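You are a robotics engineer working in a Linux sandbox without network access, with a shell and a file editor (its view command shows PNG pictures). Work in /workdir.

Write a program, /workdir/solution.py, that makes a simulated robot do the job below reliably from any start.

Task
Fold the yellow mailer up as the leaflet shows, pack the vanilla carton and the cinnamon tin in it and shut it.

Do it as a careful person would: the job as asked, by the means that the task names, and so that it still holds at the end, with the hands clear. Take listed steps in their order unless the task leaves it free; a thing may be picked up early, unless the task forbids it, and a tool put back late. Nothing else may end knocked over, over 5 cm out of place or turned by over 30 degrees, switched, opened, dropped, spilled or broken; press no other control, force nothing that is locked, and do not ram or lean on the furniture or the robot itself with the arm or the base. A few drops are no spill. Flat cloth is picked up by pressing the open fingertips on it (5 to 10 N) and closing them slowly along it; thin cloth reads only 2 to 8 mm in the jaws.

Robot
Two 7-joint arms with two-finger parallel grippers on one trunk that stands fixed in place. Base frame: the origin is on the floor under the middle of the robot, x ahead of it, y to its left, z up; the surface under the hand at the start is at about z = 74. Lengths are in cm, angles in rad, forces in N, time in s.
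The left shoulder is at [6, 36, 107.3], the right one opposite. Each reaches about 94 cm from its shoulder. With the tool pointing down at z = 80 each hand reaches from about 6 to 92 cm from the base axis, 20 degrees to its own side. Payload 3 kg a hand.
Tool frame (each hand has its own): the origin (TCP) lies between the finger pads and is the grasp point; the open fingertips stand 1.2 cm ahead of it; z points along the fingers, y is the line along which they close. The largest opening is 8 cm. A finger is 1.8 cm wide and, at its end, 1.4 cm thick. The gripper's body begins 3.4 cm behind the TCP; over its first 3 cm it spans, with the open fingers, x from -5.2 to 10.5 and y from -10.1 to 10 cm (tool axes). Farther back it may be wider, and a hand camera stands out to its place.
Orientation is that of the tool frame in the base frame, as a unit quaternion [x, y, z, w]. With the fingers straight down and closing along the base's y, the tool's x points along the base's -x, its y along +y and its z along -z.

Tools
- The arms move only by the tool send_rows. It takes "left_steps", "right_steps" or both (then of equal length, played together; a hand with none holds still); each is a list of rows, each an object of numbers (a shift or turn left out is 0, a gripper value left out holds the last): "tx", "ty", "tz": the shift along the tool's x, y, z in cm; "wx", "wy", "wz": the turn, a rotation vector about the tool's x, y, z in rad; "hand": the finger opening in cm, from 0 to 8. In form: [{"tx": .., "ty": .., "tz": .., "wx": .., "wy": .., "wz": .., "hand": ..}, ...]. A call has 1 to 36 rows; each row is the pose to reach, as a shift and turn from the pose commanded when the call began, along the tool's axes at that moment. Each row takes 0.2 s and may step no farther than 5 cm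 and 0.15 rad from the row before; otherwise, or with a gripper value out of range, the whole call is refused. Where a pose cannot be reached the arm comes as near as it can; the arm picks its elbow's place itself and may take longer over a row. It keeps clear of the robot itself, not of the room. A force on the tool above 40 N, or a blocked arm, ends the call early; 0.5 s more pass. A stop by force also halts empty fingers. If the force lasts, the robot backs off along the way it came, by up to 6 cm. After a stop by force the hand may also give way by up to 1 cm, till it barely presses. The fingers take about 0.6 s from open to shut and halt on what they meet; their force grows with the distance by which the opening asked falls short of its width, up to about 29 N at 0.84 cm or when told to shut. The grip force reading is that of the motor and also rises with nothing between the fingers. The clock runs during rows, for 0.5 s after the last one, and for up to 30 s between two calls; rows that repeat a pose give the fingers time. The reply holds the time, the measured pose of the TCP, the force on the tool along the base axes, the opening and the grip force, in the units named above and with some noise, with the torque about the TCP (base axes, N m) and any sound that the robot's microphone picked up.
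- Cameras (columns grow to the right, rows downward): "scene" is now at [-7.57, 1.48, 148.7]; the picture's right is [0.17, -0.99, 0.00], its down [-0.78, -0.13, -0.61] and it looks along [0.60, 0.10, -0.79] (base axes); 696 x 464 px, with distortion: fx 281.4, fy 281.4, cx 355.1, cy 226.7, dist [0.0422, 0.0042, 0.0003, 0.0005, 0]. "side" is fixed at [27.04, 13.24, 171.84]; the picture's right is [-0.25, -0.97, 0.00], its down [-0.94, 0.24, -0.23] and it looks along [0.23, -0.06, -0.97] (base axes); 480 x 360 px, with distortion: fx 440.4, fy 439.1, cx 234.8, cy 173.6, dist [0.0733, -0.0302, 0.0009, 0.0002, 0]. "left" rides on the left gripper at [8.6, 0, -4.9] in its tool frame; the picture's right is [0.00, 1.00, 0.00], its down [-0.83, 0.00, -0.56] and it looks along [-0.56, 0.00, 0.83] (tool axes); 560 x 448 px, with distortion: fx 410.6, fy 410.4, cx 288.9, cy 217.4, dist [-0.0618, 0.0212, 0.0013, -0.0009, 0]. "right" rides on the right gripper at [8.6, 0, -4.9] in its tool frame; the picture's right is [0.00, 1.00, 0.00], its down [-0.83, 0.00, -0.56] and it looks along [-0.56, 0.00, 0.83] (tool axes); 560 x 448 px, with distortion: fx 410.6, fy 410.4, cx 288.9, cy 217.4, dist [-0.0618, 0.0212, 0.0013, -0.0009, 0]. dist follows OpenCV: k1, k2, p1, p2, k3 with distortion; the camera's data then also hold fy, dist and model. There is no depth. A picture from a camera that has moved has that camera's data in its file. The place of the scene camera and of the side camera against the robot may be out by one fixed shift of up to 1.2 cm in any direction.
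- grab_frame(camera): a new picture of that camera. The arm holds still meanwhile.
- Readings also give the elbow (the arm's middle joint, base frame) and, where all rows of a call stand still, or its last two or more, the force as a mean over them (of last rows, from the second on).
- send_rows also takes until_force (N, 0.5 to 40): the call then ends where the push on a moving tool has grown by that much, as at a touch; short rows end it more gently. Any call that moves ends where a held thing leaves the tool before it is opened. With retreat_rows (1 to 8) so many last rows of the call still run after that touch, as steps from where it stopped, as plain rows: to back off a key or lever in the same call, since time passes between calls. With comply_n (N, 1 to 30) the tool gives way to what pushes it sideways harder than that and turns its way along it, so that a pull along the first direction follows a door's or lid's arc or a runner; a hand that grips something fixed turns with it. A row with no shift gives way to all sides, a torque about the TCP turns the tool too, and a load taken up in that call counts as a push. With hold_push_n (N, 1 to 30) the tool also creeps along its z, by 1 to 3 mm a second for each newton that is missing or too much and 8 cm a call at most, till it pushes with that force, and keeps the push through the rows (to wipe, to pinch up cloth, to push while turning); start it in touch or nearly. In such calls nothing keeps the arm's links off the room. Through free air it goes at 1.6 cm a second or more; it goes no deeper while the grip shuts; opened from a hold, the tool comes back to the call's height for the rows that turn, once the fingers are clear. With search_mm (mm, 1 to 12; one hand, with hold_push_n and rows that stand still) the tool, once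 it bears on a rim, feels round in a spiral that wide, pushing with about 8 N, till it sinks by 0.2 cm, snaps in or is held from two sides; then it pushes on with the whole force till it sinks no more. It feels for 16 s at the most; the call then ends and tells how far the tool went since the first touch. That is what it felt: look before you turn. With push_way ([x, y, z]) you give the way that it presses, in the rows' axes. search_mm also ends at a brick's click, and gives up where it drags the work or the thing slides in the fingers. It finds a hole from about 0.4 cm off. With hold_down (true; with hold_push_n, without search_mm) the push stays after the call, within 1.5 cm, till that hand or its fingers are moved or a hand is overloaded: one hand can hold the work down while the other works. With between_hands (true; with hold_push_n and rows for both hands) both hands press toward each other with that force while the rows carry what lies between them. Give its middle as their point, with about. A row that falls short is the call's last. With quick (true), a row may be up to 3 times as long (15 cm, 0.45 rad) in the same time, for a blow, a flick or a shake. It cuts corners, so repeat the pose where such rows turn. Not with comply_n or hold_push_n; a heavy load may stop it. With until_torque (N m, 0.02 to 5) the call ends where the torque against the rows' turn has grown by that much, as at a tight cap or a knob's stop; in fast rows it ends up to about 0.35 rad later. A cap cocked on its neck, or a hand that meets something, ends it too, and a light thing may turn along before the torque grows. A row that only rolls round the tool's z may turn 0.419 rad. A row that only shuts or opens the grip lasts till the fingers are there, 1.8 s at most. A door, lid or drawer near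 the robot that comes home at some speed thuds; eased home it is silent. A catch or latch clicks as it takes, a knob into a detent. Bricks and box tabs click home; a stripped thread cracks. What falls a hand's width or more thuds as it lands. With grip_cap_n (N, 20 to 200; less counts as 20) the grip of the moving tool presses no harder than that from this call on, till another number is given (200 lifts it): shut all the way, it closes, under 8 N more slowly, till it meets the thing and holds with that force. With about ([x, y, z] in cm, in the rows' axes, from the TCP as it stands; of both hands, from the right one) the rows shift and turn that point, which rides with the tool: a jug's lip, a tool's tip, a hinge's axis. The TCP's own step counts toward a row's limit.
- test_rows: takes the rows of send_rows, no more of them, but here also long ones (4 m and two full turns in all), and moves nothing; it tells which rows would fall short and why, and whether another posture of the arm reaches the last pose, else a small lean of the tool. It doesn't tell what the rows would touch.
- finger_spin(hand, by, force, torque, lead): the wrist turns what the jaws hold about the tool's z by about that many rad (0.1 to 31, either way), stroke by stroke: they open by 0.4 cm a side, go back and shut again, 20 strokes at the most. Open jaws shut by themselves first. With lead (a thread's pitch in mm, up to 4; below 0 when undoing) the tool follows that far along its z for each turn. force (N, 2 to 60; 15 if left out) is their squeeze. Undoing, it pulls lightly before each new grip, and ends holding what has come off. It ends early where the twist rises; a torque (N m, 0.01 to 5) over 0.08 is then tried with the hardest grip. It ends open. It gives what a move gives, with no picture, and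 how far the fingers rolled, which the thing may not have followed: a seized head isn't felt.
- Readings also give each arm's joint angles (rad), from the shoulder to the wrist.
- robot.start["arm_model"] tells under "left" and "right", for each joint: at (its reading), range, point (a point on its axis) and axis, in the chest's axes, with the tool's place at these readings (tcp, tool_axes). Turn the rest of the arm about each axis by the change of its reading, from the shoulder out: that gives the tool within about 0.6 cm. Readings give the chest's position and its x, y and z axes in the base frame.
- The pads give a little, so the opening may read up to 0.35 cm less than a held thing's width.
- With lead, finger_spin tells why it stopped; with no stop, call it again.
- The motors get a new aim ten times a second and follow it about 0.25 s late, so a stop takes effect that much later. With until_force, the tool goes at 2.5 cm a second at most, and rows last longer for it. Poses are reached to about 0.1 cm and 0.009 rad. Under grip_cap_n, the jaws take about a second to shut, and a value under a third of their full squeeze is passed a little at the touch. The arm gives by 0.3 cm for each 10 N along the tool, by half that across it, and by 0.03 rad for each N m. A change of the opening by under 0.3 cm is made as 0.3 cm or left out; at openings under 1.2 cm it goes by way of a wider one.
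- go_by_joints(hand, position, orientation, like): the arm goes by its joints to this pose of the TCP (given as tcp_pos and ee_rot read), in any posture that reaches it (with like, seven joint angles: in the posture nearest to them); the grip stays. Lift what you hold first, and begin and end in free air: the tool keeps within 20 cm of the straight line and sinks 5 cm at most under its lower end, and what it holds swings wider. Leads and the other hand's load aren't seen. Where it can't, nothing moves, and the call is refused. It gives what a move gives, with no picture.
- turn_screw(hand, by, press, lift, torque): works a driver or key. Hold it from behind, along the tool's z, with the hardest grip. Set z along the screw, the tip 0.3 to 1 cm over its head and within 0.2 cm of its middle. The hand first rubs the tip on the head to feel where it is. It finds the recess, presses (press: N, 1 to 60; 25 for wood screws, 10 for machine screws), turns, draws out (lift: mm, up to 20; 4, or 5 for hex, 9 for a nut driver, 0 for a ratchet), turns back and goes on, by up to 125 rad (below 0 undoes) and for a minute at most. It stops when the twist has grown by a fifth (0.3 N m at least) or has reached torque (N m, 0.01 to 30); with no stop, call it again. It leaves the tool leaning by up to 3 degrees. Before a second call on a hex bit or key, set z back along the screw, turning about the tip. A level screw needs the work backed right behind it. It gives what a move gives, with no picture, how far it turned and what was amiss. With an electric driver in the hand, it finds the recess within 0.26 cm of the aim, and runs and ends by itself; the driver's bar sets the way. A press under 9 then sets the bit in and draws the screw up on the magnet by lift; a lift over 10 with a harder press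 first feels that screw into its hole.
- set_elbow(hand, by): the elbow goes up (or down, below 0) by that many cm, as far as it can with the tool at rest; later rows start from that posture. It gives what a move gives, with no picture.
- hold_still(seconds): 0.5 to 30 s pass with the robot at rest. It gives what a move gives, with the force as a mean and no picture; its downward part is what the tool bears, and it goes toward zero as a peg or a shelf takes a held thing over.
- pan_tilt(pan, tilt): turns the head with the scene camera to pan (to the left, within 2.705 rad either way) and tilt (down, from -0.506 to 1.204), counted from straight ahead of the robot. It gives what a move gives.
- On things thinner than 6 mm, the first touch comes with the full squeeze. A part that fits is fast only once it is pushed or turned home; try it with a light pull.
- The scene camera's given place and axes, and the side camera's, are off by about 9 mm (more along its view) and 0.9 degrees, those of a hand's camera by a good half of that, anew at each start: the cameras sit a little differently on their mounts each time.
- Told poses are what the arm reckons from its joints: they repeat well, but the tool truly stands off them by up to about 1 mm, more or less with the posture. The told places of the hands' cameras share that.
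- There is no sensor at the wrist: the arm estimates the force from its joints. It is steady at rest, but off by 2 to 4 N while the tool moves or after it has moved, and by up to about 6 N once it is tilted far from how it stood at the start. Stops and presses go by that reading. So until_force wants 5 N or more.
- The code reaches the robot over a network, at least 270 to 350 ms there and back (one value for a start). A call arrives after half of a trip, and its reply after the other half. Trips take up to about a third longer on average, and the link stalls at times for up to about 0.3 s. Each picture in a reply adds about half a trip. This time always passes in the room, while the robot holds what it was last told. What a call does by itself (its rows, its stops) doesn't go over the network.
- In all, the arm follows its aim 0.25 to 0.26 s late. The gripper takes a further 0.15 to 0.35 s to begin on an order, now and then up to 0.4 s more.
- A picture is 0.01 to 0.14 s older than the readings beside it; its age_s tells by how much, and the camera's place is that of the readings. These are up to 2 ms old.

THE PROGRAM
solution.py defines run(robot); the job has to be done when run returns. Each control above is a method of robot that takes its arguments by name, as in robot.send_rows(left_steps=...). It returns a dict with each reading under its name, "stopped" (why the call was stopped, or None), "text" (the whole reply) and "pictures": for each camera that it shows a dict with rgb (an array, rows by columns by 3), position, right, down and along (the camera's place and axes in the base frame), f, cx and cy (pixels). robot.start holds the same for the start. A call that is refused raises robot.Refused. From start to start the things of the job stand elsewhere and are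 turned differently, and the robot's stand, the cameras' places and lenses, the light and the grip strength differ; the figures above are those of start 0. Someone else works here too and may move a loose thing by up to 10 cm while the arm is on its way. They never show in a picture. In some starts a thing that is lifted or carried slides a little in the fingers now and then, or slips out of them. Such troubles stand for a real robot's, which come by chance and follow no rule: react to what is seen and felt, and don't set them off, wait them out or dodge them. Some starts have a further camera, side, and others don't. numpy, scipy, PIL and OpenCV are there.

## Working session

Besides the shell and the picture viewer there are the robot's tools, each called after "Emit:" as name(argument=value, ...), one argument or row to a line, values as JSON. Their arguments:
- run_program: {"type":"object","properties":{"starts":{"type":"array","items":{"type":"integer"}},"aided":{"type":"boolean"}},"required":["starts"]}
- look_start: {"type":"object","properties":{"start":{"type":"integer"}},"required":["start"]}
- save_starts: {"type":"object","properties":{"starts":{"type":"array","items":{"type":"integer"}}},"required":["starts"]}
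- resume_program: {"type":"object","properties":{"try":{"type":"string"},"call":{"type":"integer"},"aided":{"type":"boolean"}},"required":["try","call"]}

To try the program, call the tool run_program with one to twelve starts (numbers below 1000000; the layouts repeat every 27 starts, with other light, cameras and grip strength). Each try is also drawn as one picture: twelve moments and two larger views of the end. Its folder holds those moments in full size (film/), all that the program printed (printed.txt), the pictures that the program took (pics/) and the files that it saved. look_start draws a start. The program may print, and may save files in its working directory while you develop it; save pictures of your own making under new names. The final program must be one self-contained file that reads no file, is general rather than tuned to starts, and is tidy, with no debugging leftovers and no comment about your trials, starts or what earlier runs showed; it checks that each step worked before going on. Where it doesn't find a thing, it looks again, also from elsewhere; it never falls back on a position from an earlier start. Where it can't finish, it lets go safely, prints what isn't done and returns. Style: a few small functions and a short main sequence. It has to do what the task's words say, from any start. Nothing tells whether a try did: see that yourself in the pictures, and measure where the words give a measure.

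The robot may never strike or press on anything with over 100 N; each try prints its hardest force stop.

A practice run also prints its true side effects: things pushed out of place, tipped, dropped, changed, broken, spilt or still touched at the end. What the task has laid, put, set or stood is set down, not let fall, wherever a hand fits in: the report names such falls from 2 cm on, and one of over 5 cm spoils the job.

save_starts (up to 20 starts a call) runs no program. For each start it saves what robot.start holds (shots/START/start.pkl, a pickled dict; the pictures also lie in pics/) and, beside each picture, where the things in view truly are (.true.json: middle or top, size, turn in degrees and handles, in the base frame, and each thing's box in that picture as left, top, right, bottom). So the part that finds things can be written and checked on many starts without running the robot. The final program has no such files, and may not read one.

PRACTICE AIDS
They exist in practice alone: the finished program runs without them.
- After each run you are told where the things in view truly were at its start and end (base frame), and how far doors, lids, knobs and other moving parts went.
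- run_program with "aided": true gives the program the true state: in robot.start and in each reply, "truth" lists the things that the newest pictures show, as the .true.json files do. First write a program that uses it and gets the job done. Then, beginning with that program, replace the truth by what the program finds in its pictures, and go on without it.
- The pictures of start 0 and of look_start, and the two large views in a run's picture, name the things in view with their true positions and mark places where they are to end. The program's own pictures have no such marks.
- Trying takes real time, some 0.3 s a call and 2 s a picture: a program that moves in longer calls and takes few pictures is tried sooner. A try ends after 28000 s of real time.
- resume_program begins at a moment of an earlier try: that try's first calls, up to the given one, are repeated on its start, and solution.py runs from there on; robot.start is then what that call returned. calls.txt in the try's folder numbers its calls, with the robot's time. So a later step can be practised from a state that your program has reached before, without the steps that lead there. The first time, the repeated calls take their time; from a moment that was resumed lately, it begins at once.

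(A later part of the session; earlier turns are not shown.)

```bash
cd /workdir; cat dev/prep.py
```

```text
# ---------------------------------------------------------------- Finding things and making room

SHOULDER = np.array([6, 36])  # the left one
GRIP_HEIGHT = 0.75  # of the fingertips over an item's foot
HUB = np.array([0, 4.2, 0])  # the blank takes least room when it is turned about this point
HAND_CORNERS = np.array([(x, y * s, z) for s in (-1, 1) for x, y, z in (  # of the gripper's body, in the tool frame
    (2.8, 10.2, -6), (-2.8, 10.2, -6), (10.9, 1.8, -7), (9.3, 1.8, -4.7), (-5.2, 1.8, -4.8), (0, 5.4, 1.2))])
CORNERS = {"front": (13.47, -5.55), "rear": (13.47, 5.55), "wing": (7.27, 21.72)}  # hollows in the blank's outline


def clearance(table, pose):
    """How far a hand stays from the things behind and to the right of the table's clear part."""
    x, y, z = (HAND_CORNERS @ pose[1].T + pose[0]).T
    return min((y - table.right).min(), (table.back(y) + (z - TABLE_Z) / 4 - x).min())


def outward(side, pose):
    """How far the hand's camera is turned from facing the robot toward the hand's own side."""
    return np.degrees(np.arctan2(-side * pose[1][1, 0], -pose[1][0, 0]))


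def cramped(side, pose):
    """Whether the hand is so near its own shoulder that the elbow is folded almost to its stop."""
    return np.linalg.norm(pose[0][:2] - SHOULDER * (1, -side)) < 32.4


def lane(table):
    """The y at which the blank has room on both sides."""
    return np.clip(0, table.left - 48, table.left - 27)


def look_pose(side, target, azimuth, distance):
    """The hand's camera looks at the target from the robot's side, or from `azimuth` farther outward."""
    way = np.array([sin(azimuth), -cos(azimuth), 0])
    tip = way * (0.56 * distance - 8.6) + (0, 0, 0.83 * distance - 6.1)
    return Frame.flat(*target[:2], TABLE_Z, -90).pose(side, tip, camera=way, grip=8)


def look_from(arms, eyes, side, *where):
    arms.move({side: [look_pose(side, *where)]}, step=4.5)
    return eyes.look(side)


def survey(arms, eyes):
    """Looks at the blank from several places to learn how the cameras sit, and measures the table."""
    for _ in range(3):
        views = [eyes.look()]
        rough = match_blank(views[0])
        middle = np.minimum(rough.out(HUB), (60, 20, TABLE_Z))
        for side in NAME:
            for across, azimuth, distance in ((6, 0, 45), (-6, 0, 32), (-2, 120, 40)):
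                views.append(look_from(arms, eyes, side, middle + (0, across * side, 0), azimuth, distance))
            arms.move({side: [Frame.flat(*rough.origin, -90).pose(side, (0, 0, 12), grip=0)]}, step=4.5)
            arms.touch(side, TABLE_Z + CARD)
            arms.rest(side)
        quality = calibrate(views, list(eyes.errors.values()), rough)
        print('calibration', round(quality, 2))  # DEV
        if quality > 0.5:
            return Table(views[0])
    raise GiveUp("the mailer was not found")


def views_of(arms, eyes, place):
    """The head's view, and for as long as more are wanted, views of this place from the hands that are free."""
    yield eyes.look()
    for side in filter(arms.resting, NAME):
        view = look_from(arms, eyes, side, place, 0, 48)
        arms.rest(side)
        yield view
    yield eyes.look()


def find_blank(arms, eyes, table):
    for view in views_of(arms, eyes, (table.front + 16, lane(table))):
        blank, share = refine(view, match_blank(view), BLANK_RIM)
        print('   blank share', round(share, 2))  # DEV
        if share > 0.4:
            return blank
    raise GiveUp("the flat mailer was lost from sight")


def still_there(eyes, blank):
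    """Whether what the hands leave visible of the blank still lies in this place."""
    frame, share = refine(eyes.look(), blank, BLANK_RIM)
    print('   still', frame.into(blank.origin)[:2].round(2), round(frame.yaw - blank.yaw, 1), round(share, 2))  # DEV
    return share > 0.15 and frame.near(blank, 0.6, 2)


def item_guesses(view, table, item):
    """Likely places of the item on the clear part of the table, within reach of the hand that takes it."""
    across = (-14, table.left - 2) if item.side == LEFT else (table.right + 1, 14)
    low, high = np.array([(table.front + 1, table.front + 48), across]).T
    return [place for place in search_item(view, item, low, high) if place[0] < table.back(place[1])]


def room(box, places, half_width=9.0):
    """How far the nearest of these places lies outside the folded box."""
    outside = np.abs(box.into(places)[..., :2]) - (half_width, 5.6)
    return np.linalg.norm(outside.clip(0), axis=-1).min()


def close_views(arms, eyes, table, item, box):
    """Looks closely at likely patches, picked from the head's view and then from the hand's."""
    last = eyes.seen.get(item)
    for across in (None, 20, 0):
        if across is None:
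            view = eyes.look()
        else:
            view = look_from(arms, eyes, item.side, (table.front + 20, -across * item.side), 0, 50)
        guesses = [guess for guess in item_guesses(view, table, item) if not box or room(box, guess) > 1]
        for guess in sorted(guesses, key=lambda p: last is None or np.linalg.norm(p - last) > 3)[:4]:
            distance = 40 if box and room(box, guess) < 16 else 25
            for azimuth in (0, 60):
                yield look_from(arms, eyes, item.side, guess, azimuth, distance), guess
        arms.rest(item.side)


def find_item(arms, eyes, table, item, box=None):
    """The first patch that shows the item's shape, colour and print, or else the best one without print."""
    best, found = 0.5, None
    for view, guess in close_views(arms, eyes, table, item, box):
        score, printed, place = match_item(view, item, guess)
        if score > (0.42 if printed else best) and (not box or room(box, place.origin) > 1):
            best, found = score, place
            if printed:
                break
    require(found, f"the {item.name} was not found")
    eyes.seen[item] = found.origin
    return found


def item_pose(place, lift=0.0, grip=None, tilt=0.0, lean=0.0):
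    """Grip across an item that lies at `place` with its length along that frame's y."""
    tips = np.array([0, -0.5, GRIP_HEIGHT + lift])
    place = place.turned(tips, (0, 1, 0), tilt).turned(tips, (1, 0, 0), lean)
    return place.pose(RIGHT, tips, camera=(0, -1, 0), grip=grip)


def choose_grip(table, item, place):
    """The best grip that keeps the hand off the things around: its frame, its lean, and whether it suits packing."""
    grips = []
    for spin, twist, lean in product((0, 180, 90, 270)[:4 if item is TIN else 2], (0, -20, 20), (0, -28)):
        frame = place.turned(np.zeros(3), (0, 0, 1), spin + twist)
        pose = item_pose(frame, lean=lean)
        if -65 < outward(item.side, pose) < 150 and not (spin % 180 and twist):
            cost = abs(twist) + abs(lean) + spin % 180 + abs(outward(item.side, pose) - 35) / 50
            grips.append((cost + 100 * max(0.5 - clearance(table, pose), 0), frame, lean, not (lean or spin % 180)))
    return min(grips, key=lambda grip: grip[0])[1:]


def holds(arms, item):
    return ITEM_HEIGHT - 0.4 < arms.read(item.side, "gripper_width") < item.size[1] + 0.8


def pick(arms, item, frame, lean=0.0):
    """Grips the item lightly; tells whether it is in the jaws."""
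    arms.move({item.side: [item_pose(frame, 13, 8, lean=lean), item_pose(frame, 1.6, lean=lean)]})
    if arms.move({item.side: [item_pose(frame, lean=lean)]}, step=0.4, until_force=8):
        return False
    arms.grip(item.side, 0, grip_cap_n=20)
    print('   pick', item.name, frame.yaw.round(), lean, arms.read(item.side, 'gripper_width'))  # DEV
    return holds(arms, item)


def release(arms, item):
    arms.grip(item.side, 8, grip_cap_n=200)
    arms.shift(item.side, (0, 0, 12))
    arms.rest(item.side)


def gap(blanks, places):
    """The distance from each place to the nearest of the blank's positions."""
    outline = cv2.convexHull(np.float32(OUTLINE)) if len(blanks) > 1 else np.float32(OUTLINE)
    return np.min([[-cv2.pointPolygonTest(outline, tuple(point[:2]), True) for point in blank.into(places)]
                   for blank in blanks], 0)


def stowing_place(table, item):
    """Where the item is out of the way while the mailer is folded."""
    y = np.clip(lane(table) - 25 * item.side, table.right + 11.5, table.left - 5)
    return np.array([min(table.front + 33, table.back(y) - 5.5), y, TABLE_Z])


def choose_spot(eyes, table, item, path, yaws, lean):
    """The free place nearest to the item's stowing place where the hand has room."""
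    home = stowing_place(table, item)
    places = home + [(x, y, 0) for x in range(-28, 8, 2) for y in range(-22, 23, 2)]
    x, y, _ = places.T
    places = places[(x > table.front + 4) & (x < np.minimum(table.back(y) - 5, 80 + lean / 3)) & (y < table.left - 3)]
    costs = np.linalg.norm(places - home, axis=1) + 30 * (6.5 - gap(path, places)).clip(0)
    for other in eyes.seen.keys() - {item}:
        costs += 30 * (13 - np.linalg.norm(places - eyes.seen[other], axis=1)).clip(0)
    spots = [(cost + yaw_cost, Frame.flat(*place, yaw))
             for cost, place in zip(costs, places) for yaw_cost, yaw in enumerate(yaws)]
    return min(spots, key=lambda spot: spot[0] - 50 * min(clearance(table, item_pose(spot[1], lean=lean)), 0))[1]


def stow(arms, eyes, table, item, path, box=None):
    """Lays an item toward the back of the table, beside the lane and off the blank's path."""
    for _ in range(4):
        frame, lean, _ = choose_grip(table, item, find_item(arms, eyes, table, item, box))
        spot = choose_spot(eyes, table, item, path, (-90, frame.yaw) if lean else (-90,), lean)
        done = pick(arms, item, frame, lean)
        if done:
            inward = min(frame.origin[0], spot.origin[0]), max(frame.origin[1], spot.origin[1]), TABLE_Z
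            way = [frame, Frame(inward, frame.axes), Frame(inward, spot.axes), spot]
            arms.move({item.side: [item_pose(place, 2.5, lean=lean) for place in way]})
            arms.move({item.side: [item_pose(spot, 0.05, lean=lean)]}, step=0.4, until_force=8)
            done = holds(arms, item)
        release(arms, item)
        if done:
            eyes.seen[item] = spot.origin
            return
    raise GiveUp(f"the {item.name} could not be moved out of the way")


def where_is(arms, eyes, table, item):
    """The item's place as last seen, if the head's view still shows it there; else it is sought anew."""
    last = eyes.seen.get(item)
    if last is None or not any(np.linalg.norm(p - last) < 2.5 for p in item_guesses(eyes.look(), table, item)):
        find_item(arms, eyes, table, item)
        arms.rest(item.side)
    return eyes.seen[item]


def depth(table, width):
    """How far back the table is clear within this distance of the lane."""
    return table.back(lane(table) + np.arange(-width, width)).min()


def blank_path(table, blank, goal):
    """Frames that take the blank to where it has room to turn, turn it, and take it to its goal."""
    start, end = (np.r_[frame.out(HUB)[:2], wrap(frame.yaw + 90)] for frame in (blank, goal))
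    middle = np.clip(depth(table, 15) - 26, table.front + 12, max(table.front + 12, 47)), lane(table)
    stops = [start, end] if abs(start[2]) < 25 else [start, np.r_[middle, start[2]], np.r_[middle, 0], end]
    path = [blank]
    for a, b in zip(stops, stops[1:]):
        for t in sweep(0, 1, 1 / max(1, np.linalg.norm((b - a) / (1.5, 1.5, 4)))):
            x, y, yaw = a + t * (b - a)
            path.append(Frame.flat(x, y, TABLE_Z, yaw - 90).shifted(-HUB))
    return path


def corner_pose(blank, flap, corner, camera, play=0.15, z=0.15):
    """Closed fingertips in a hollow corner of the blank's outline."""
    x, y = CORNERS[corner]
    half = (0.9, FINGER) if camera[0] else (FINGER, 0.9)
    return blank.pose(flap, (x + half[0] + play, y + np.sign(y) * (half[1] + play), z), camera=camera, grip=0)


def choose_corners(table, path):
    """The two opposite corners, one for each hand, with which the hands can follow the path farthest."""
    def follow(side, corner):
        poses = list(takewhile(lambda pose: -30 < outward(side, pose) < 165 and clearance(table, pose) > 0,
                               (corner_pose(blank, *corner) for blank in path)))
        return len(poses) - sum(abs(outward(side, pose) - 60) for pose in poses) / (200 * len(path)), corner, poses
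    cameras, choices = ((1, 0, 0), (-1, 0, 0), (0, 1, 0), (0, -1, 0)), []
    for far, flap, side, slant in product(("rear", "wing"), NAME, NAME, (1.1, 2.0)):
        best = {hand: max((follow(hand, (*corner, camera)) for camera in cameras), key=lambda way: way[0])
                for hand, corner in ((side, (flap, far)), (-side, (-flap, "front")))}
        apart = [left[0] - right[0] for left, right in zip(best[LEFT][2], best[RIGHT][2])]
        count = len(list(takewhile(lambda d: abs(d[0]) < slant * d[1], apart)))
        easy = not any(cramped(hand, pose) for hand, way in best.items() for pose in way[2][:count])
        corners = {hand: way[1] for hand, way in best.items()}
        choices.append((count > 3 or count == len(path), easy, -slant, count, corners))
    *_, count, corners = max(choices, key=lambda choice: choice[:-1])
    return corners, path[:count]


def slide_blank(arms, eyes, table, path):
    """Cages the blank between two fingertips and guides it along as much of the path as they can."""
    corners, path = choose_corners(table, path)
    require(len(path) > 1, "the flat mailer lies where the hands cannot turn it")
    print('   slide', corners, len(path))  # DEV

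    def way(*stations):
        return {side: [corner_pose(blank, *corner, *how) for blank, *how in stations]
                for side, corner in corners.items()}
    for side, (above,) in way((path[0], 1.2, 13)).items():
        arms.move({side: [(rest_pose(side)[0], *above[1:]), above]}, step=4.5)
    arms.move(way((path[0], 1.2, 0.8)))
    if still_there(eyes, path[0]):
        with suppress(GiveUp):  # a blocked slide ends where it is, and the caller plans the next one from there
            arms.move(way((path[0], 1.2)), step=0.2)
            arms.move(way((path[0],)), step=0.5); DBG('caged')
            arms.move(way(*[(blank,) for blank in path])); DBG('slid', path[-1])
            arms.move(way((path[-1], 0.8), (path[-1], 1.2, 1.5)), step=0.5)
    arms.move({side: [(p + (0, 0, 11), r, None), (rest_pose(side)[0], r, None)]
               for side, (p, r) in arms.aim.items()}, step=4.5)
    arms.rest(LEFT, RIGHT)


def bring_to_edge(arms, eyes, table):
    """Clears the items away and lays the blank so that its front wall overhangs the table's edge."""
    goal = Frame.flat(max(table.front + HALF_DEPTH, 36), lane(table), TABLE_Z, -90)
    for _ in range(14):
        places = {item: where_is(arms, eyes, table, item) for item in (TIN, CARTON)}
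        blank = find_blank(arms, eyes, table); DBG('blank', blank)
        there = blank.near(goal, 0.8, 2.5)
        path = [blank] if there else blank_path(table, blank, goal)
        in_way = [item for item, place in places.items() if gap(path, [place])[0] < np.hypot(*item.size) / 2 + 0.5
                  or there and np.linalg.norm(place - stowing_place(table, item)) > 3]
        if in_way:
            stow(arms, eyes, table, in_way[0], path)
        elif there:
            return blank
        else:
            slide_blank(arms, eyes, table, path)
    raise GiveUp("the flat mailer could not be brought to the table's edge")
```

```bash
cd /workdir; cat dev/see.py; cat dev/dbg.py dev/mk.sh dev/fin.sh dev/x10.py; ls runs | tail -30
```

```text
# ---------------------------------------------------------------- Seeing

TABLE_Z, CLEAR_WIDTH = 74.0, 81.0  # the table's height, and the width of its clear part from its left end on
CARD, ITEM_HEIGHT = 0.3, 1.7
Item = namedtuple("Item", "name size red side")  # footprint, range of redness, and the hand that packs it
CARTON = Item("vanilla carton", (3.0, 8.5), (0.04, 0.22), LEFT)
TIN = Item("cinnamon tin", (4.2, 6.2), (0.16, 1.0), RIGHT)
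HALF_OUTLINE = np.array([
    (1.1, -11.27), (8.4, -11.25), (8.7, -11.05), (10.9, -10.93), (13.47, -9.5), (13.47, -5.58), (14.6, -5.53),
    (15, -5.12), (21.15, -4.85), (21.15, 4.85), (15, 5.12), (14.6, 5.53), (13.47, 5.58), (13.47, 9.5), (10.9, 10.93),
    (8.7, 11.05), (8.2, 11.5), (9.7, 12.25), (11.1, 13.5), (12.72, 15.9), (12.72, 19.3), (7.85, 21), (7.7, 21.7),
    (7.27, 21.8), (7.27, 25.1), (6.7, 26.25), (5.4, 26.98)])
OUTLINE = np.vstack([HALF_OUTLINE, HALF_OUTLINE[::-1] * (-1, 1)])  # of the blank


class View:
    """A picture, with its camera's pose corrected by `error` (a shift and a turn in the camera's axes)."""

    def __init__(self, picture, error):
        self.picture, self.error = picture, error
        self.rgb = picture["rgb"].astype(np.float32)
        self.axes = np.stack([picture["right"], picture["down"], picture["along"]], 1)

    def project(self, points):
        c = self.picture
        seen = (np.asarray(points) - c["position"]) @ self.axes @ Rot.from_rotvec(self.error[3:]).as_matrix()
        seen = seen - self.error[:3]
        x, y = np.moveaxis(seen[..., :2] / np.maximum(seen[..., 2:], 1), -1, 0)
        k1, k2, p1, p2, k3 = c.get("dist", np.zeros(5))
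        r = np.minimum(x * x + y * y, 3)
        bulge = 1 + r * (k1 + r * (k2 + r * k3))
        return np.stack([c["cx"] + c["f"] * (x * bulge + 2 * p1 * x * y + p2 * (r + 2 * x * x)),
                         c["cy"] + c.get("fy", c["f"]) * (y * bulge + 2 * p2 * x * y + p1 * (r + 2 * y * y))], -1)

    def sample(self, points):
        """Colours at a 2-d array of points; NaN outside the picture."""
        return cv2.remap(self.rgb, self.project(points).astype(np.float32), None, cv2.INTER_LINEAR,
                         borderValue=(np.nan,) * 3)

    def plan(self, frame, xs, ys):
        """The picture as a map of this frame's xy plane, indexed [x, y]."""
        return self.sample(frame.out(np.stack(np.meshgrid(xs, ys, [0.0], indexing="ij"), -1)[:, :, 0]))


def yellowness(rgb):
    r, g, b = np.moveaxis(rgb, -1, 0)
    return (2 * g - 0.7 * r - 1.3 * b) / (r + g + b + 60)


def redness(rgb):
    r, g, b = np.moveaxis(rgb, -1, 0)
    return (r - g) / (r + g + b + 60)


def darkness(rgb):
    return -0.25 * np.log(rgb[..., 1] + 20)


def glow(rgb):
    return yellowness(rgb) - darkness(rgb)


def shade(rgb):
    """High on yellow card that is turned from the light, and lower on wood, also in a shadow."""
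    return 0.25 * np.log((rgb[..., 1] + 12) / (rgb[..., 2] + 12)) + 0.5 * darkness(rgb)


def rectangle(width, length):
    return np.array([(1, -1), (1, 1), (-1, 1), (-1, -1)]) * (width / 2, length / 2)


def spun(outline, yaw):
    return outline @ turn((0, 0, 1), yaw)[:2, :2].T


def match(view, feature, outlines, middle, span, step):
    """Best fit of the outlines, keyed by yaw, within `span` of `middle`: its score (up to 1) and its frame."""
    size = int(max(np.abs(outline).max() for outline in outlines.values()) / step) + 5
    grid = step * np.arange(-size - span // step, size + span // step + 1)
    plan = feature(view.plan(Frame.flat(*middle, 0), grid, grid))
    slopes = np.nan_to_num(np.dstack(np.gradient(cv2.GaussianBlur(plan, None, 1.2))))
    slopes /= np.linalg.norm(slopes, axis=2, keepdims=True) + 0.01
    fits = []
    for yaw, outline in outlines.items():
        shape = np.zeros((2 * size + 1,) * 2, np.float32)
        cv2.fillPoly(shape, [np.int32((outline[:, ::-1] / step + size) * 16)], 1, shift=4)
        border = np.dstack(np.gradient(cv2.GaussianBlur(shape, None, 1.2)))
        score = cv2.matchTemplate(slopes, border, cv2.TM_CCORR) / np.linalg.norm(border, axis=2).sum()
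        i, j = np.unravel_index(score.argmax(), score.shape)
        fits.append((score[i, j], middle[0] + grid[i + size], middle[1] + grid[j + size], TABLE_Z, yaw))
    return max(fits)[0], Frame.flat(*max(fits)[1:])


def match_blank(view, near=None):
    """The blank's rough frame, sought on the whole table or else close to an earlier fit."""
    yaws = np.arange(0, 360, 3) if near is None else near.yaw + np.arange(-6, 7, 1.5)
    middle, span = ((55, 0), 40) if near is None else (near.origin[:2], 6)
    return match(view, yellowness, {yaw: spun(OUTLINE, yaw) for yaw in yaws}, (*middle, TABLE_Z + CARD), span, 0.5)[1]


def match_item(view, item, near):
    """Fits the item's silhouette in a close view: how well shape and colour fit, whether it bears print, its frame."""
    def contrast(rgb):
        rgb = cv2.GaussianBlur(rgb, None, 1)
        return darkness(rgb) - 3 * yellowness(rgb)
    camera = view.picture["position"]
    tops = {yaw: spun(rectangle(*item.size), yaw) for yaw in range(0, 180, 2)}
    for span in (12, 2):
        foot = (camera - near)[:2] * ITEM_HEIGHT / (camera[2] - TABLE_Z)
        outlines = {yaw: cv2.convexHull(np.float32([*top, *(top + foot)]))[:, 0] for yaw, top in tops.items()}
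        score, frame = match(view, contrast, outlines, (*near[:2], TABLE_Z + ITEM_HEIGHT), span, 0.05 + span / 80)
        near = frame.origin
    top = view.plan(frame.shifted((0, 0, ITEM_HEIGHT)), *(np.arange(-0.4 * s, 0.4 * s, 0.06) for s in item.size))
    red, dark = np.percentile(redness(np.nan_to_num(top)), 75), darkness(np.nan_to_num(top))
    lettering = np.median((cv2.GaussianBlur(dark, None, 1) - cv2.GaussianBlur(dark, None, 4)).std(0))
    print('   item', item.name, round(float(score), 2), round(float(red), 2), round(float(lettering), 3), near.round(2), frame.yaw.round())  # DEV
    return score * ((red > 0.26) == (item is TIN)), lettering > 0.012, frame


def search_item(view, item, low, high):
    """Dark patches of the item's size and colour that have a lighter ground on all sides, the best first."""
    step, found = 0.25, []
    middle, span = (low + high) / 2, np.linalg.norm(high - low) / 2 + 8
    grid = np.arange(-span, span, step)
    wide, long = (int(length / step) | 1 for length in item.size)
    for yaw in range(0, 180, 10):
        frame = Frame.flat(*middle, TABLE_Z + ITEM_HEIGHT / 2, yaw)
        plan = np.nan_to_num(view.plan(frame, grid, grid))
        dark = cv2.morphologyEx(darkness(plan), cv2.MORPH_CLOSE, np.ones((5, 5)))
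        sides = [np.roll(cv2.blur(dark, box), way * (length // 2 + 7), axis)
                 for axis, box, length in ((0, (long, 4), wide), (1, (4, wide), long)) for way in (-1, 1)]
        score = cv2.blur(dark, (long, wide)) - 0.7 * np.max(sides, 0) - 0.3 * np.mean(sides, 0)
        red = redness(cv2.blur(plan, (long - 4, wide - 4)))
        grain = cv2.blur(np.abs(darkness(plan) - dark), (long - 4, wide - 4))
        score += np.minimum(grain, score.clip(0))
        score *= (red > item.red[0]) & (red < item.red[1])
        for i, j in np.argwhere((score == cv2.dilate(score, np.ones((15, 15)))) & (score > 0.02)):
            x, y, _ = frame.out((grid[i], grid[j], 0))
            if low[0] < x < high[0] and low[1] < y < high[1]:
                found.append((score[i, j], x, y, TABLE_Z))
    places = []
    for _, *place in sorted(found, reverse=True):
        if all(np.linalg.norm(other - place) > 5 for other in places):
            places.append(np.array(place))
    return places


def border(feature, corners, z, closed=False):
    """A model edge: points along a line at height z, normals to its right, and the feature that falls that way."""
    corners = np.array([*corners, *corners[:closed]], float)
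    points, normals = [], []
    for a, b in zip(corners, corners[1:]):
        for t in np.arange(0.5, np.linalg.norm(b - a) - 0.3, 0.7):
            points.append([*(a + t * unit(b - a)), z])
            normals.append([unit(b - a)[1], -unit(b - a)[0], 0])
    return np.array(points), np.array(normals), feature


BLANK_RIM = border(yellowness, OUTLINE, CARD, closed=True)
BOX_EDGES = (border(shade, [(-8.5, -5.35), (8.5, -5.35)], 0), border(shade, [(8, -5.35), (-8, -5.35)], 6.04),
             border(yellowness, [(8.97, -5), (8.97, 5)], 6.1), border(yellowness, [(-8.97, 5), (-8.97, -5)], 6.1))
LID_HINGE = border(glow, [(7.5, 5.54), (-7.5, 5.54)], 6.1)


def find_edges(view, frame, model, reach):
    """Looks along the model's normals for the steepest fall of its feature.

    Returns the model points that have one, and for each a line in the picture (normal and offset)."""
    points, normals = frame.out(model[0]), model[1] @ frame.axes.T
    start = view.project(points)
    pixel = 0.1 / np.linalg.norm(view.project(points + 0.1 * normals) - start, axis=1).clip(0.05)
    count = int(reach / np.median(pixel) * 2) + 5
    offsets = np.arange(-count, count + 1) * pixel[:, None] / 2
    profile = model[2](view.sample(points[:, None] + offsets[..., None] * normals[:, None]))
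    weights = np.array([1, 2, 3, 2, 0, -2, -3, -2, -1]) / 8
    fall = np.nan_to_num(sum(profile[:, k:k - 8 or None] * weight for k, weight in enumerate(weights)))
    best = fall[:, 1:-1].argmax(1) + 1
    before, peak, after = (fall[np.arange(len(fall)), best + k] for k in (-1, 0, 1))
    offset = (best + 4 - count + (after - before) / (2 * (2 * peak - before - after) + 1e-9)) * pixel / 2
    found = points + offset.clip(-2 * reach, 2 * reach)[:, None] * normals
    good = (peak > 0.025) & (peak >= before) & (peak >= after)
    way = view.project(found + 0.1 * np.cross(frame.axes[:, 2], normals)) - view.project(found)
    across = way[:, ::-1] * (1, -1) / np.linalg.norm(way, axis=1, keepdims=True).clip(1e-9)
    return model[0][good], across[good], (across * view.project(found)).sum(1)[good]


def misfit(view, frame, edges):
    points, across, offset = edges
    return (view.project(frame.out(points)) * across).sum(1) - offset


def calibrate(views, errors, near):
    """Fits the cameras' mounting errors to several views of the flat blank, and tells the share of edges that fit."""
    frames = [match_blank(view, near) for view in views]
    spread = np.repeat([0.6, 0.012], 3)
    values = np.r_[frames[-1].origin[:2], frames[-1].yaw, np.zeros(6 * len(errors))]

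    def residuals(v):
        for error, new in zip(errors, v[3:].reshape(-1, 6)):
            error[:] = new * spread
        frame = Frame.flat(v[0], v[1], TABLE_Z, v[2])
        return np.concatenate([misfit(view, frame, e) for view, e in zip(views, edges)] + [v[3:] * 0.5])
    for reach, slack in ((1.2, 5.0), (0.7, 1.0), (0.4, 0.5)):
        edges = [find_edges(view, frame, BLANK_RIM, reach) for view, frame in zip(views, frames)]
        values = least_squares(residuals, values, loss="soft_l1" if slack > 1 else "cauchy", f_scale=slack).x
        frames = [Frame.flat(values[0], values[1], TABLE_Z, values[2])] * len(views)
    return np.mean(np.abs(residuals(values)) < 1)


def refine(view, frame, *models):
    """Slides and turns a frame on the table until the models' edges lie on the picture's; also gives their share."""
    for reach in (1.2, 0.6, 0.4):
        edges = [np.concatenate(part) for part in zip(*(find_edges(view, frame, model, reach) for model in models))]
        if len(edges[0]) < 8:
            return frame, 0.0
        fit = least_squares(lambda v: misfit(view, Frame.flat(*v[:2], TABLE_Z, v[2]), edges),
                            [*frame.origin[:2], frame.yaw], loss="soft_l1" if reach > 1 else "cauchy")
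        frame = Frame.flat(*fit.x[:2], TABLE_Z, fit.x[2])
    return frame, np.sum(np.abs(fit.fun) < 1) / sum(len(model[0]) for model in models)


def match_box(view, near):
    """The folded box, sought within 12 cm and 45 degrees of where it was left; also gives the share of edges seen."""
    places = near.origin + [(x, y, 0) for x, y in product(np.arange(-12, 12.1, 0.5), repeat=2)]
    fits = []
    for yaw in near.yaw + np.arange(-45, 46, 5):
        axes, score = turn((0, 0, 1), yaw), 0
        for points, normals, feature in BOX_EDGES:
            inside, outside = (feature(view.sample(places[:, None] + (points + way * normals)[::2] @ axes.T))
                               for way in (-0.5, 0.5))
            score += np.nan_to_num(inside - outside).clip(-0.06, 0.06).mean(1)
        fits.append((score.max(), *places[score.argmax()], yaw))
    return refine(view, Frame.flat(*max(fits)[1:]), *BOX_EDGES)


def looks_shut(view, near):
    """Only a shut lid lies bright from the front wall's top to its hinge."""
    box = refine(view, near, *BOX_EDGES, LID_HINGE)[0]
    shares = [np.sum(np.abs(misfit(view, box, find_edges(view, box, model, 0.5))) < 1.5) / len(model[0])
              for model in (BOX_EDGES[1], LID_HINGE)]
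    light = view.plan(box.shifted((0, 0, 6.1)), np.arange(-6, 6.1, 0.25), np.arange(-4, 4.1, 0.25))[..., 1]
    print('   lid', np.round(shares, 2), near.into(box.origin).round(1), np.percentile(light, 10) / np.median(light))  # DEV
    return box.near(near, 1.5, 5) and min(shares) > 0.4 and np.percentile(light, 10) > 0.3 * np.median(light)


def seen_inside(view, box, item):
    """Whether something that is not yellow covers part of the item's half of the box's floor."""
    xs = np.arange(-6.5, 6.6, 0.25)
    floor = yellowness(view.plan(box.shifted((0, 0, 2)), item.side * xs, np.arange(-1.2, 1.3, 0.25)))
    return np.mean(floor[xs >= 0] < 0.55 * np.percentile(floor, 90)) > 0.15


class Table:
    """The clear part of the table: its front edge, its two sides, and how far back it reaches at each y."""

    def __init__(self, view):
        xs, self.ys = np.arange(18, 105, 0.25), np.arange(-70, 75, 0.25)
        plan = np.nan_to_num(view.plan(Frame.flat(0, 0, TABLE_Z, 0), xs, self.ys))
        ahead = np.abs(self.ys + 5) < 25
        light = np.median(np.log(plan[xs < 60][:, ahead].sum(2) + 60), 1)
        self.front = xs[np.argmax(light[4:] - light[:-4]) + 2]
        warmth = (plan[..., 0] - plan[..., 2]) / (plan.sum(2) + 60)
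        warmth /= np.median(warmth[(xs > self.front + 20) & (xs < self.front + 38)][:, ahead])
        across = np.percentile(warmth[(xs > self.front + 2) & (xs < self.front + 35)], 85, 0)
        self.left = self.ys[np.argmax((across < 0.3) & (self.ys > 0))]
        self.right = self.left - CLEAR_WIDTH
        pale = (warmth < 0.6) & (xs > self.front + 35)[:, None] & (self.ys > self.right) & (self.ys < self.left - 2)
        taken = np.uint8(np.ones_like(pale) * (xs > self.front + 52)[:, None])
        for patch in cv2.findContours(np.uint8(pale), cv2.RETR_EXTERNAL, cv2.CHAIN_APPROX_SIMPLE)[0]:
            if cv2.contourArea(cv2.convexHull(patch)) > 1500:
                cv2.fillPoly(taken, [cv2.convexHull(patch)], 1)
        self.backs = minimum_filter1d(xs[np.argmax(taken, 0)] - 1, 17)

    def back(self, y):
        return np.interp(np.minimum(y, self.left - 5), self.ys, self.backs)


class Eyes:
    """Takes pictures, and keeps each camera's mounting error and where the items were last seen."""

    def __init__(self, robot):
        self.robot, self.seen = robot, {}
        self.errors = {camera: np.zeros(6) for camera in ("scene", "left", "right")}

    def look(self, camera="scene"):
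        camera = NAME.get(camera, camera)
        return View(self.robot.grab_frame(camera=camera)["pictures"][camera], self.errors[camera])
import pickle
ARMS=None; POS={}; LAST={}; LOG=open('log.txt','w'); NCALL=[0]
SKIP=set('tuck0 tuck3 shut2 shut3 shut5 shut7 135 under 100 90 air ear0 ear1 ear3 behind slant wing0 wing2 shut0 open 45 caged tipped both left ear2 wing4 wide around off wings ear'.split())
def print(*a):
    t=' '.join(map(str,a)); LOG.write(t+'\n'); LOG.flush()
    if t.startswith(('Not done','Done','The ')): __import__('builtins').print(t)
NEAR={}
def FINE():
    T=ARMS.robot.start.get('truth',[]); T=T if isinstance(T,list) else T['things']
    return any(t['name']=='grater housing' and t['centre'][1]>-35 for t in T)
def SAVE(name,x): pickle.dump(x.__dict__ if hasattr(x,'__dict__') else x,open(name+'.pkl','wb'))
def DBG(tag,want=None):
    q=ARMS.reply
    if (tag in SKIP and not FINE()) or 'truth' not in ARMS.robot.start: return
    r=ARMS.robot.grab_frame(camera='side' if 'side' in CAMS else 'scene'); T=r['truth']; T=T if isinstance(T,list) else T['things']
    m=[t for t in T if t['name']=='yellow mailer']; a={''.join(w[0] for w in t['name'].split()[2:]):t['now'] for t in T if 'now' in t and 'mailer' in t['name']}
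    a={k:v for k,v in sorted(a.items()) if abs(v-LAST.get(k,0))>(0.6 if k in ('bw','fw','rwt','lwt') and v>65 else 3)}; LAST.update(a); ch=' '.join(f'{k}={v if k in ("bw","fw") else round(v)}' for k,v in a.items())
    f=lambda h:'%s %s'%(','.join('%d'%round(v) for v in q[h+'_contact_force']),q[h+'_gripper_width'])
    if m and want is not None: p='err %.2f %.2f yaw %.1f'%(*want.into(m[0]['centre'])[:2],wrap(m[0]['yaw']-want.yaw))
    else: p='%.1f %.1f %.1f y%.0f t%.0f'%(*m[0]['centre'],m[0]['yaw'],m[0]['tilt']) if m else ''
    it=''
    for t in T:
        if t['name'] in ('grater housing','shredding drum','yellow dish','grater base','grater column'):
            k=(*t['centre'],t['yaw'])
            if NEAR.setdefault(t['name'],k)!=k: it+=' NUDGE %s %s'%(t['name'],k); NEAR[t['name']]=k
    for t in T:
        if t['name'] not in ('yellow mailer',) and 'centre' in t and 'now' not in t:
            c=np.array(t['centre'])
            if t['name'] in POS and np.linalg.norm(c-POS[t['name']])>0.8: it+=' [%s %.1f %.1f %.1f y%.0f t%.0f]'%(t['name'][:7],*c,t['yaw'],t.get('tilt',0))
            if t['name'] not in POS or np.linalg.norm(c-POS[t['name']])>0.8: POS[t['name']]=c
    print('%.0f'%q['t'],tag,p,ch,'L',f('left'),'R',f('right'),it)
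def SHOT(name,cam):
    if 'truth' not in ARMS.robot.start: return
    r=ARMS.robot.grab_frame(camera=cam); p=r['pictures'][cam]; p['truth']=r.get('truth'); pickle.dump(p,open(name+'.pkl','wb'))
def ANG(tag,*keys):
    a={}
    for cam in CAMS_ORDER():
        T=ARMS.robot.grab_frame(camera=cam)['truth']; T=T if isinstance(T,list) else T['things']
        a.update({''.join(w[0] for w in t['name'].split()[2:]):t['now'] for t in T if 'now' in t and 'mailer' in t['name']})
        if all(k in a for k in keys): break
    f=lambda h:'%s %s'%(','.join('%d'%round(v) for v in ARMS.read(h,'contact_force')),ARMS.read(h,'gripper_width'))
    print(tag,*[f'{k}={a.get(k)}' for k in keys],'L',f(LEFT),'R',f(RIGHT))
def CAMS_ORDER(): return [c for c in ('side','scene') if c in CAMS or c=='scene']
def BEGIN(robot,side=True):
    global ARMS,CAMS; ARMS=Arms(robot); CAMS=['side']*side; robot.start.setdefault('truth',[]); return ARMS,Eyes(robot)
def TABLE(run):
    t=Table.__new__(Table); t.__dict__.update(pickle.load(open(f'/workdir/runs/{run}/table.pkl','rb'))); return t
cd /workdir; for f in base see fold prep main dbg; do cat dev/$f.py; printf '\n\n'; done > solution.py; [ -n "$1" ] && cat $1 >> solution.py; python3 -m py_compile solution.py
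python3 /workdir/dev/fin.py
def DBG(*a,**k): pass
_slide=slide_blank
def slide_blank(arms,eyes,table,path):
    c,q=choose_corners(table,path); print(c,len(q))
    pickle.dump((c,[(f.origin,f.axes) for f in q],arms.level),open('slide.pkl','wb'))
    old=arms._send
    def send(ways,options):
        r=old(ways,options); q=arms.reply
        print('call',{s:len(w) for s,w in ways.items()},q['t'],q['left_contact_force'],q['right_contact_force'],r and r[0])
        if r:
            for a,b in zip(ways[LEFT],ways[RIGHT]): print(a[0].round(2),b[0].round(2),round(np.linalg.norm(a[0]-b[0]),2))
        return r
    arms._send=send
    _slide(arms,eyes,table,path)
    raise GiveUp('end')
def run(robot):
    arms,eyes=Arms(robot),Eyes(robot)
    arms.rest(LEFT,RIGHT); table=survey(arms,eyes); print(arms.level)
    try: bring_to_edge(arms,eyes,table)
    except GiveUp as e: print('Not done',e)
084_start8102
085_start8102
086_start8102
087_start8102
088_start10801
088_start10802
088_start10803
088_start10804
088_start10805
088_start10809
088_start10811
088_start10812
088_start10814
088_start10815
088_start10816
088_start10817
089_start10812
090_start10812
091_start10800
091_start10806
091_start10807
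091_start10808
091_start10810
091_start10813
091_start10818
091_start10819
091_start10821
091_start10822
091_start10825
091_start10826
```

```bash
cd /workdir; ls runs/091_start10808 runs/091_start10808/film; sed -n 175,200p runs/091_start10808/calls.txt | cut -c1-200; echo; sed -n 120,145p runs/091_start10826/calls.txt | cut -c1-200; cat runs/091_start10826/printed.txt
```

```text
runs/091_start10808:
calls.txt
film
film.png
pics
printed.txt
solution.py

runs/091_start10808/film:
00_0s.png
01_37s.png
02_69s.png
03_96s.png
04_115s.png
05_138s.png
06_167s.png
07_210s.png
08_297s.png
09_370s.png
10_435s.png
11_491s.png
175 419.4 s send_rows
176 421.6 s send_rows
177 423.9 s send_rows
178 426.0 s send_rows
179 429.1 s send_rows
180 431.2 s send_rows
181 434.9 s send_rows
182 435.9 s go_by_joints
183 441.2 s send_rows
184 446.5 s send_rows
185 451.6 s send_rows
186 456.0 s send_rows
187 459.4 s send_rows
188 463.7 s send_rows
189 467.4 s send_rows
190 468.9 s send_rows
191 470.7 s send_rows
192 478.8 s send_rows
193 480.1 s send_rows
194 482.4 s send_rows
195 490.4 s send_rows

120 244.0 s grab_frame
121 245.8 s send_rows
122 249.7 s send_rows
123 251.4 s send_rows
124 252.9 s send_rows
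125 254.6 s send_rows
126 257.9 s send_rows
127 260.1 s send_rows
128 262.1 s send_rows
129 266.9 s send_rows
130 269.6 s send_rows
131 272.6 s send_rows
132 278.3 s send_rows
133 280.4 s send_rows
134 281.5 s go_by_joints
135 284.0 s send_rows
136 285.4 s send_rows
137 288.8 s send_rows
138 290.2 s send_rows
139 292.2 s send_rows
140 300.2 s send_rows
141 301.7 s send_rows
Not done: fold the mailer, pack the vanilla carton, pack the cinnamon tin, shut the mailer (the mailer slipped while its back wall was folded).
```

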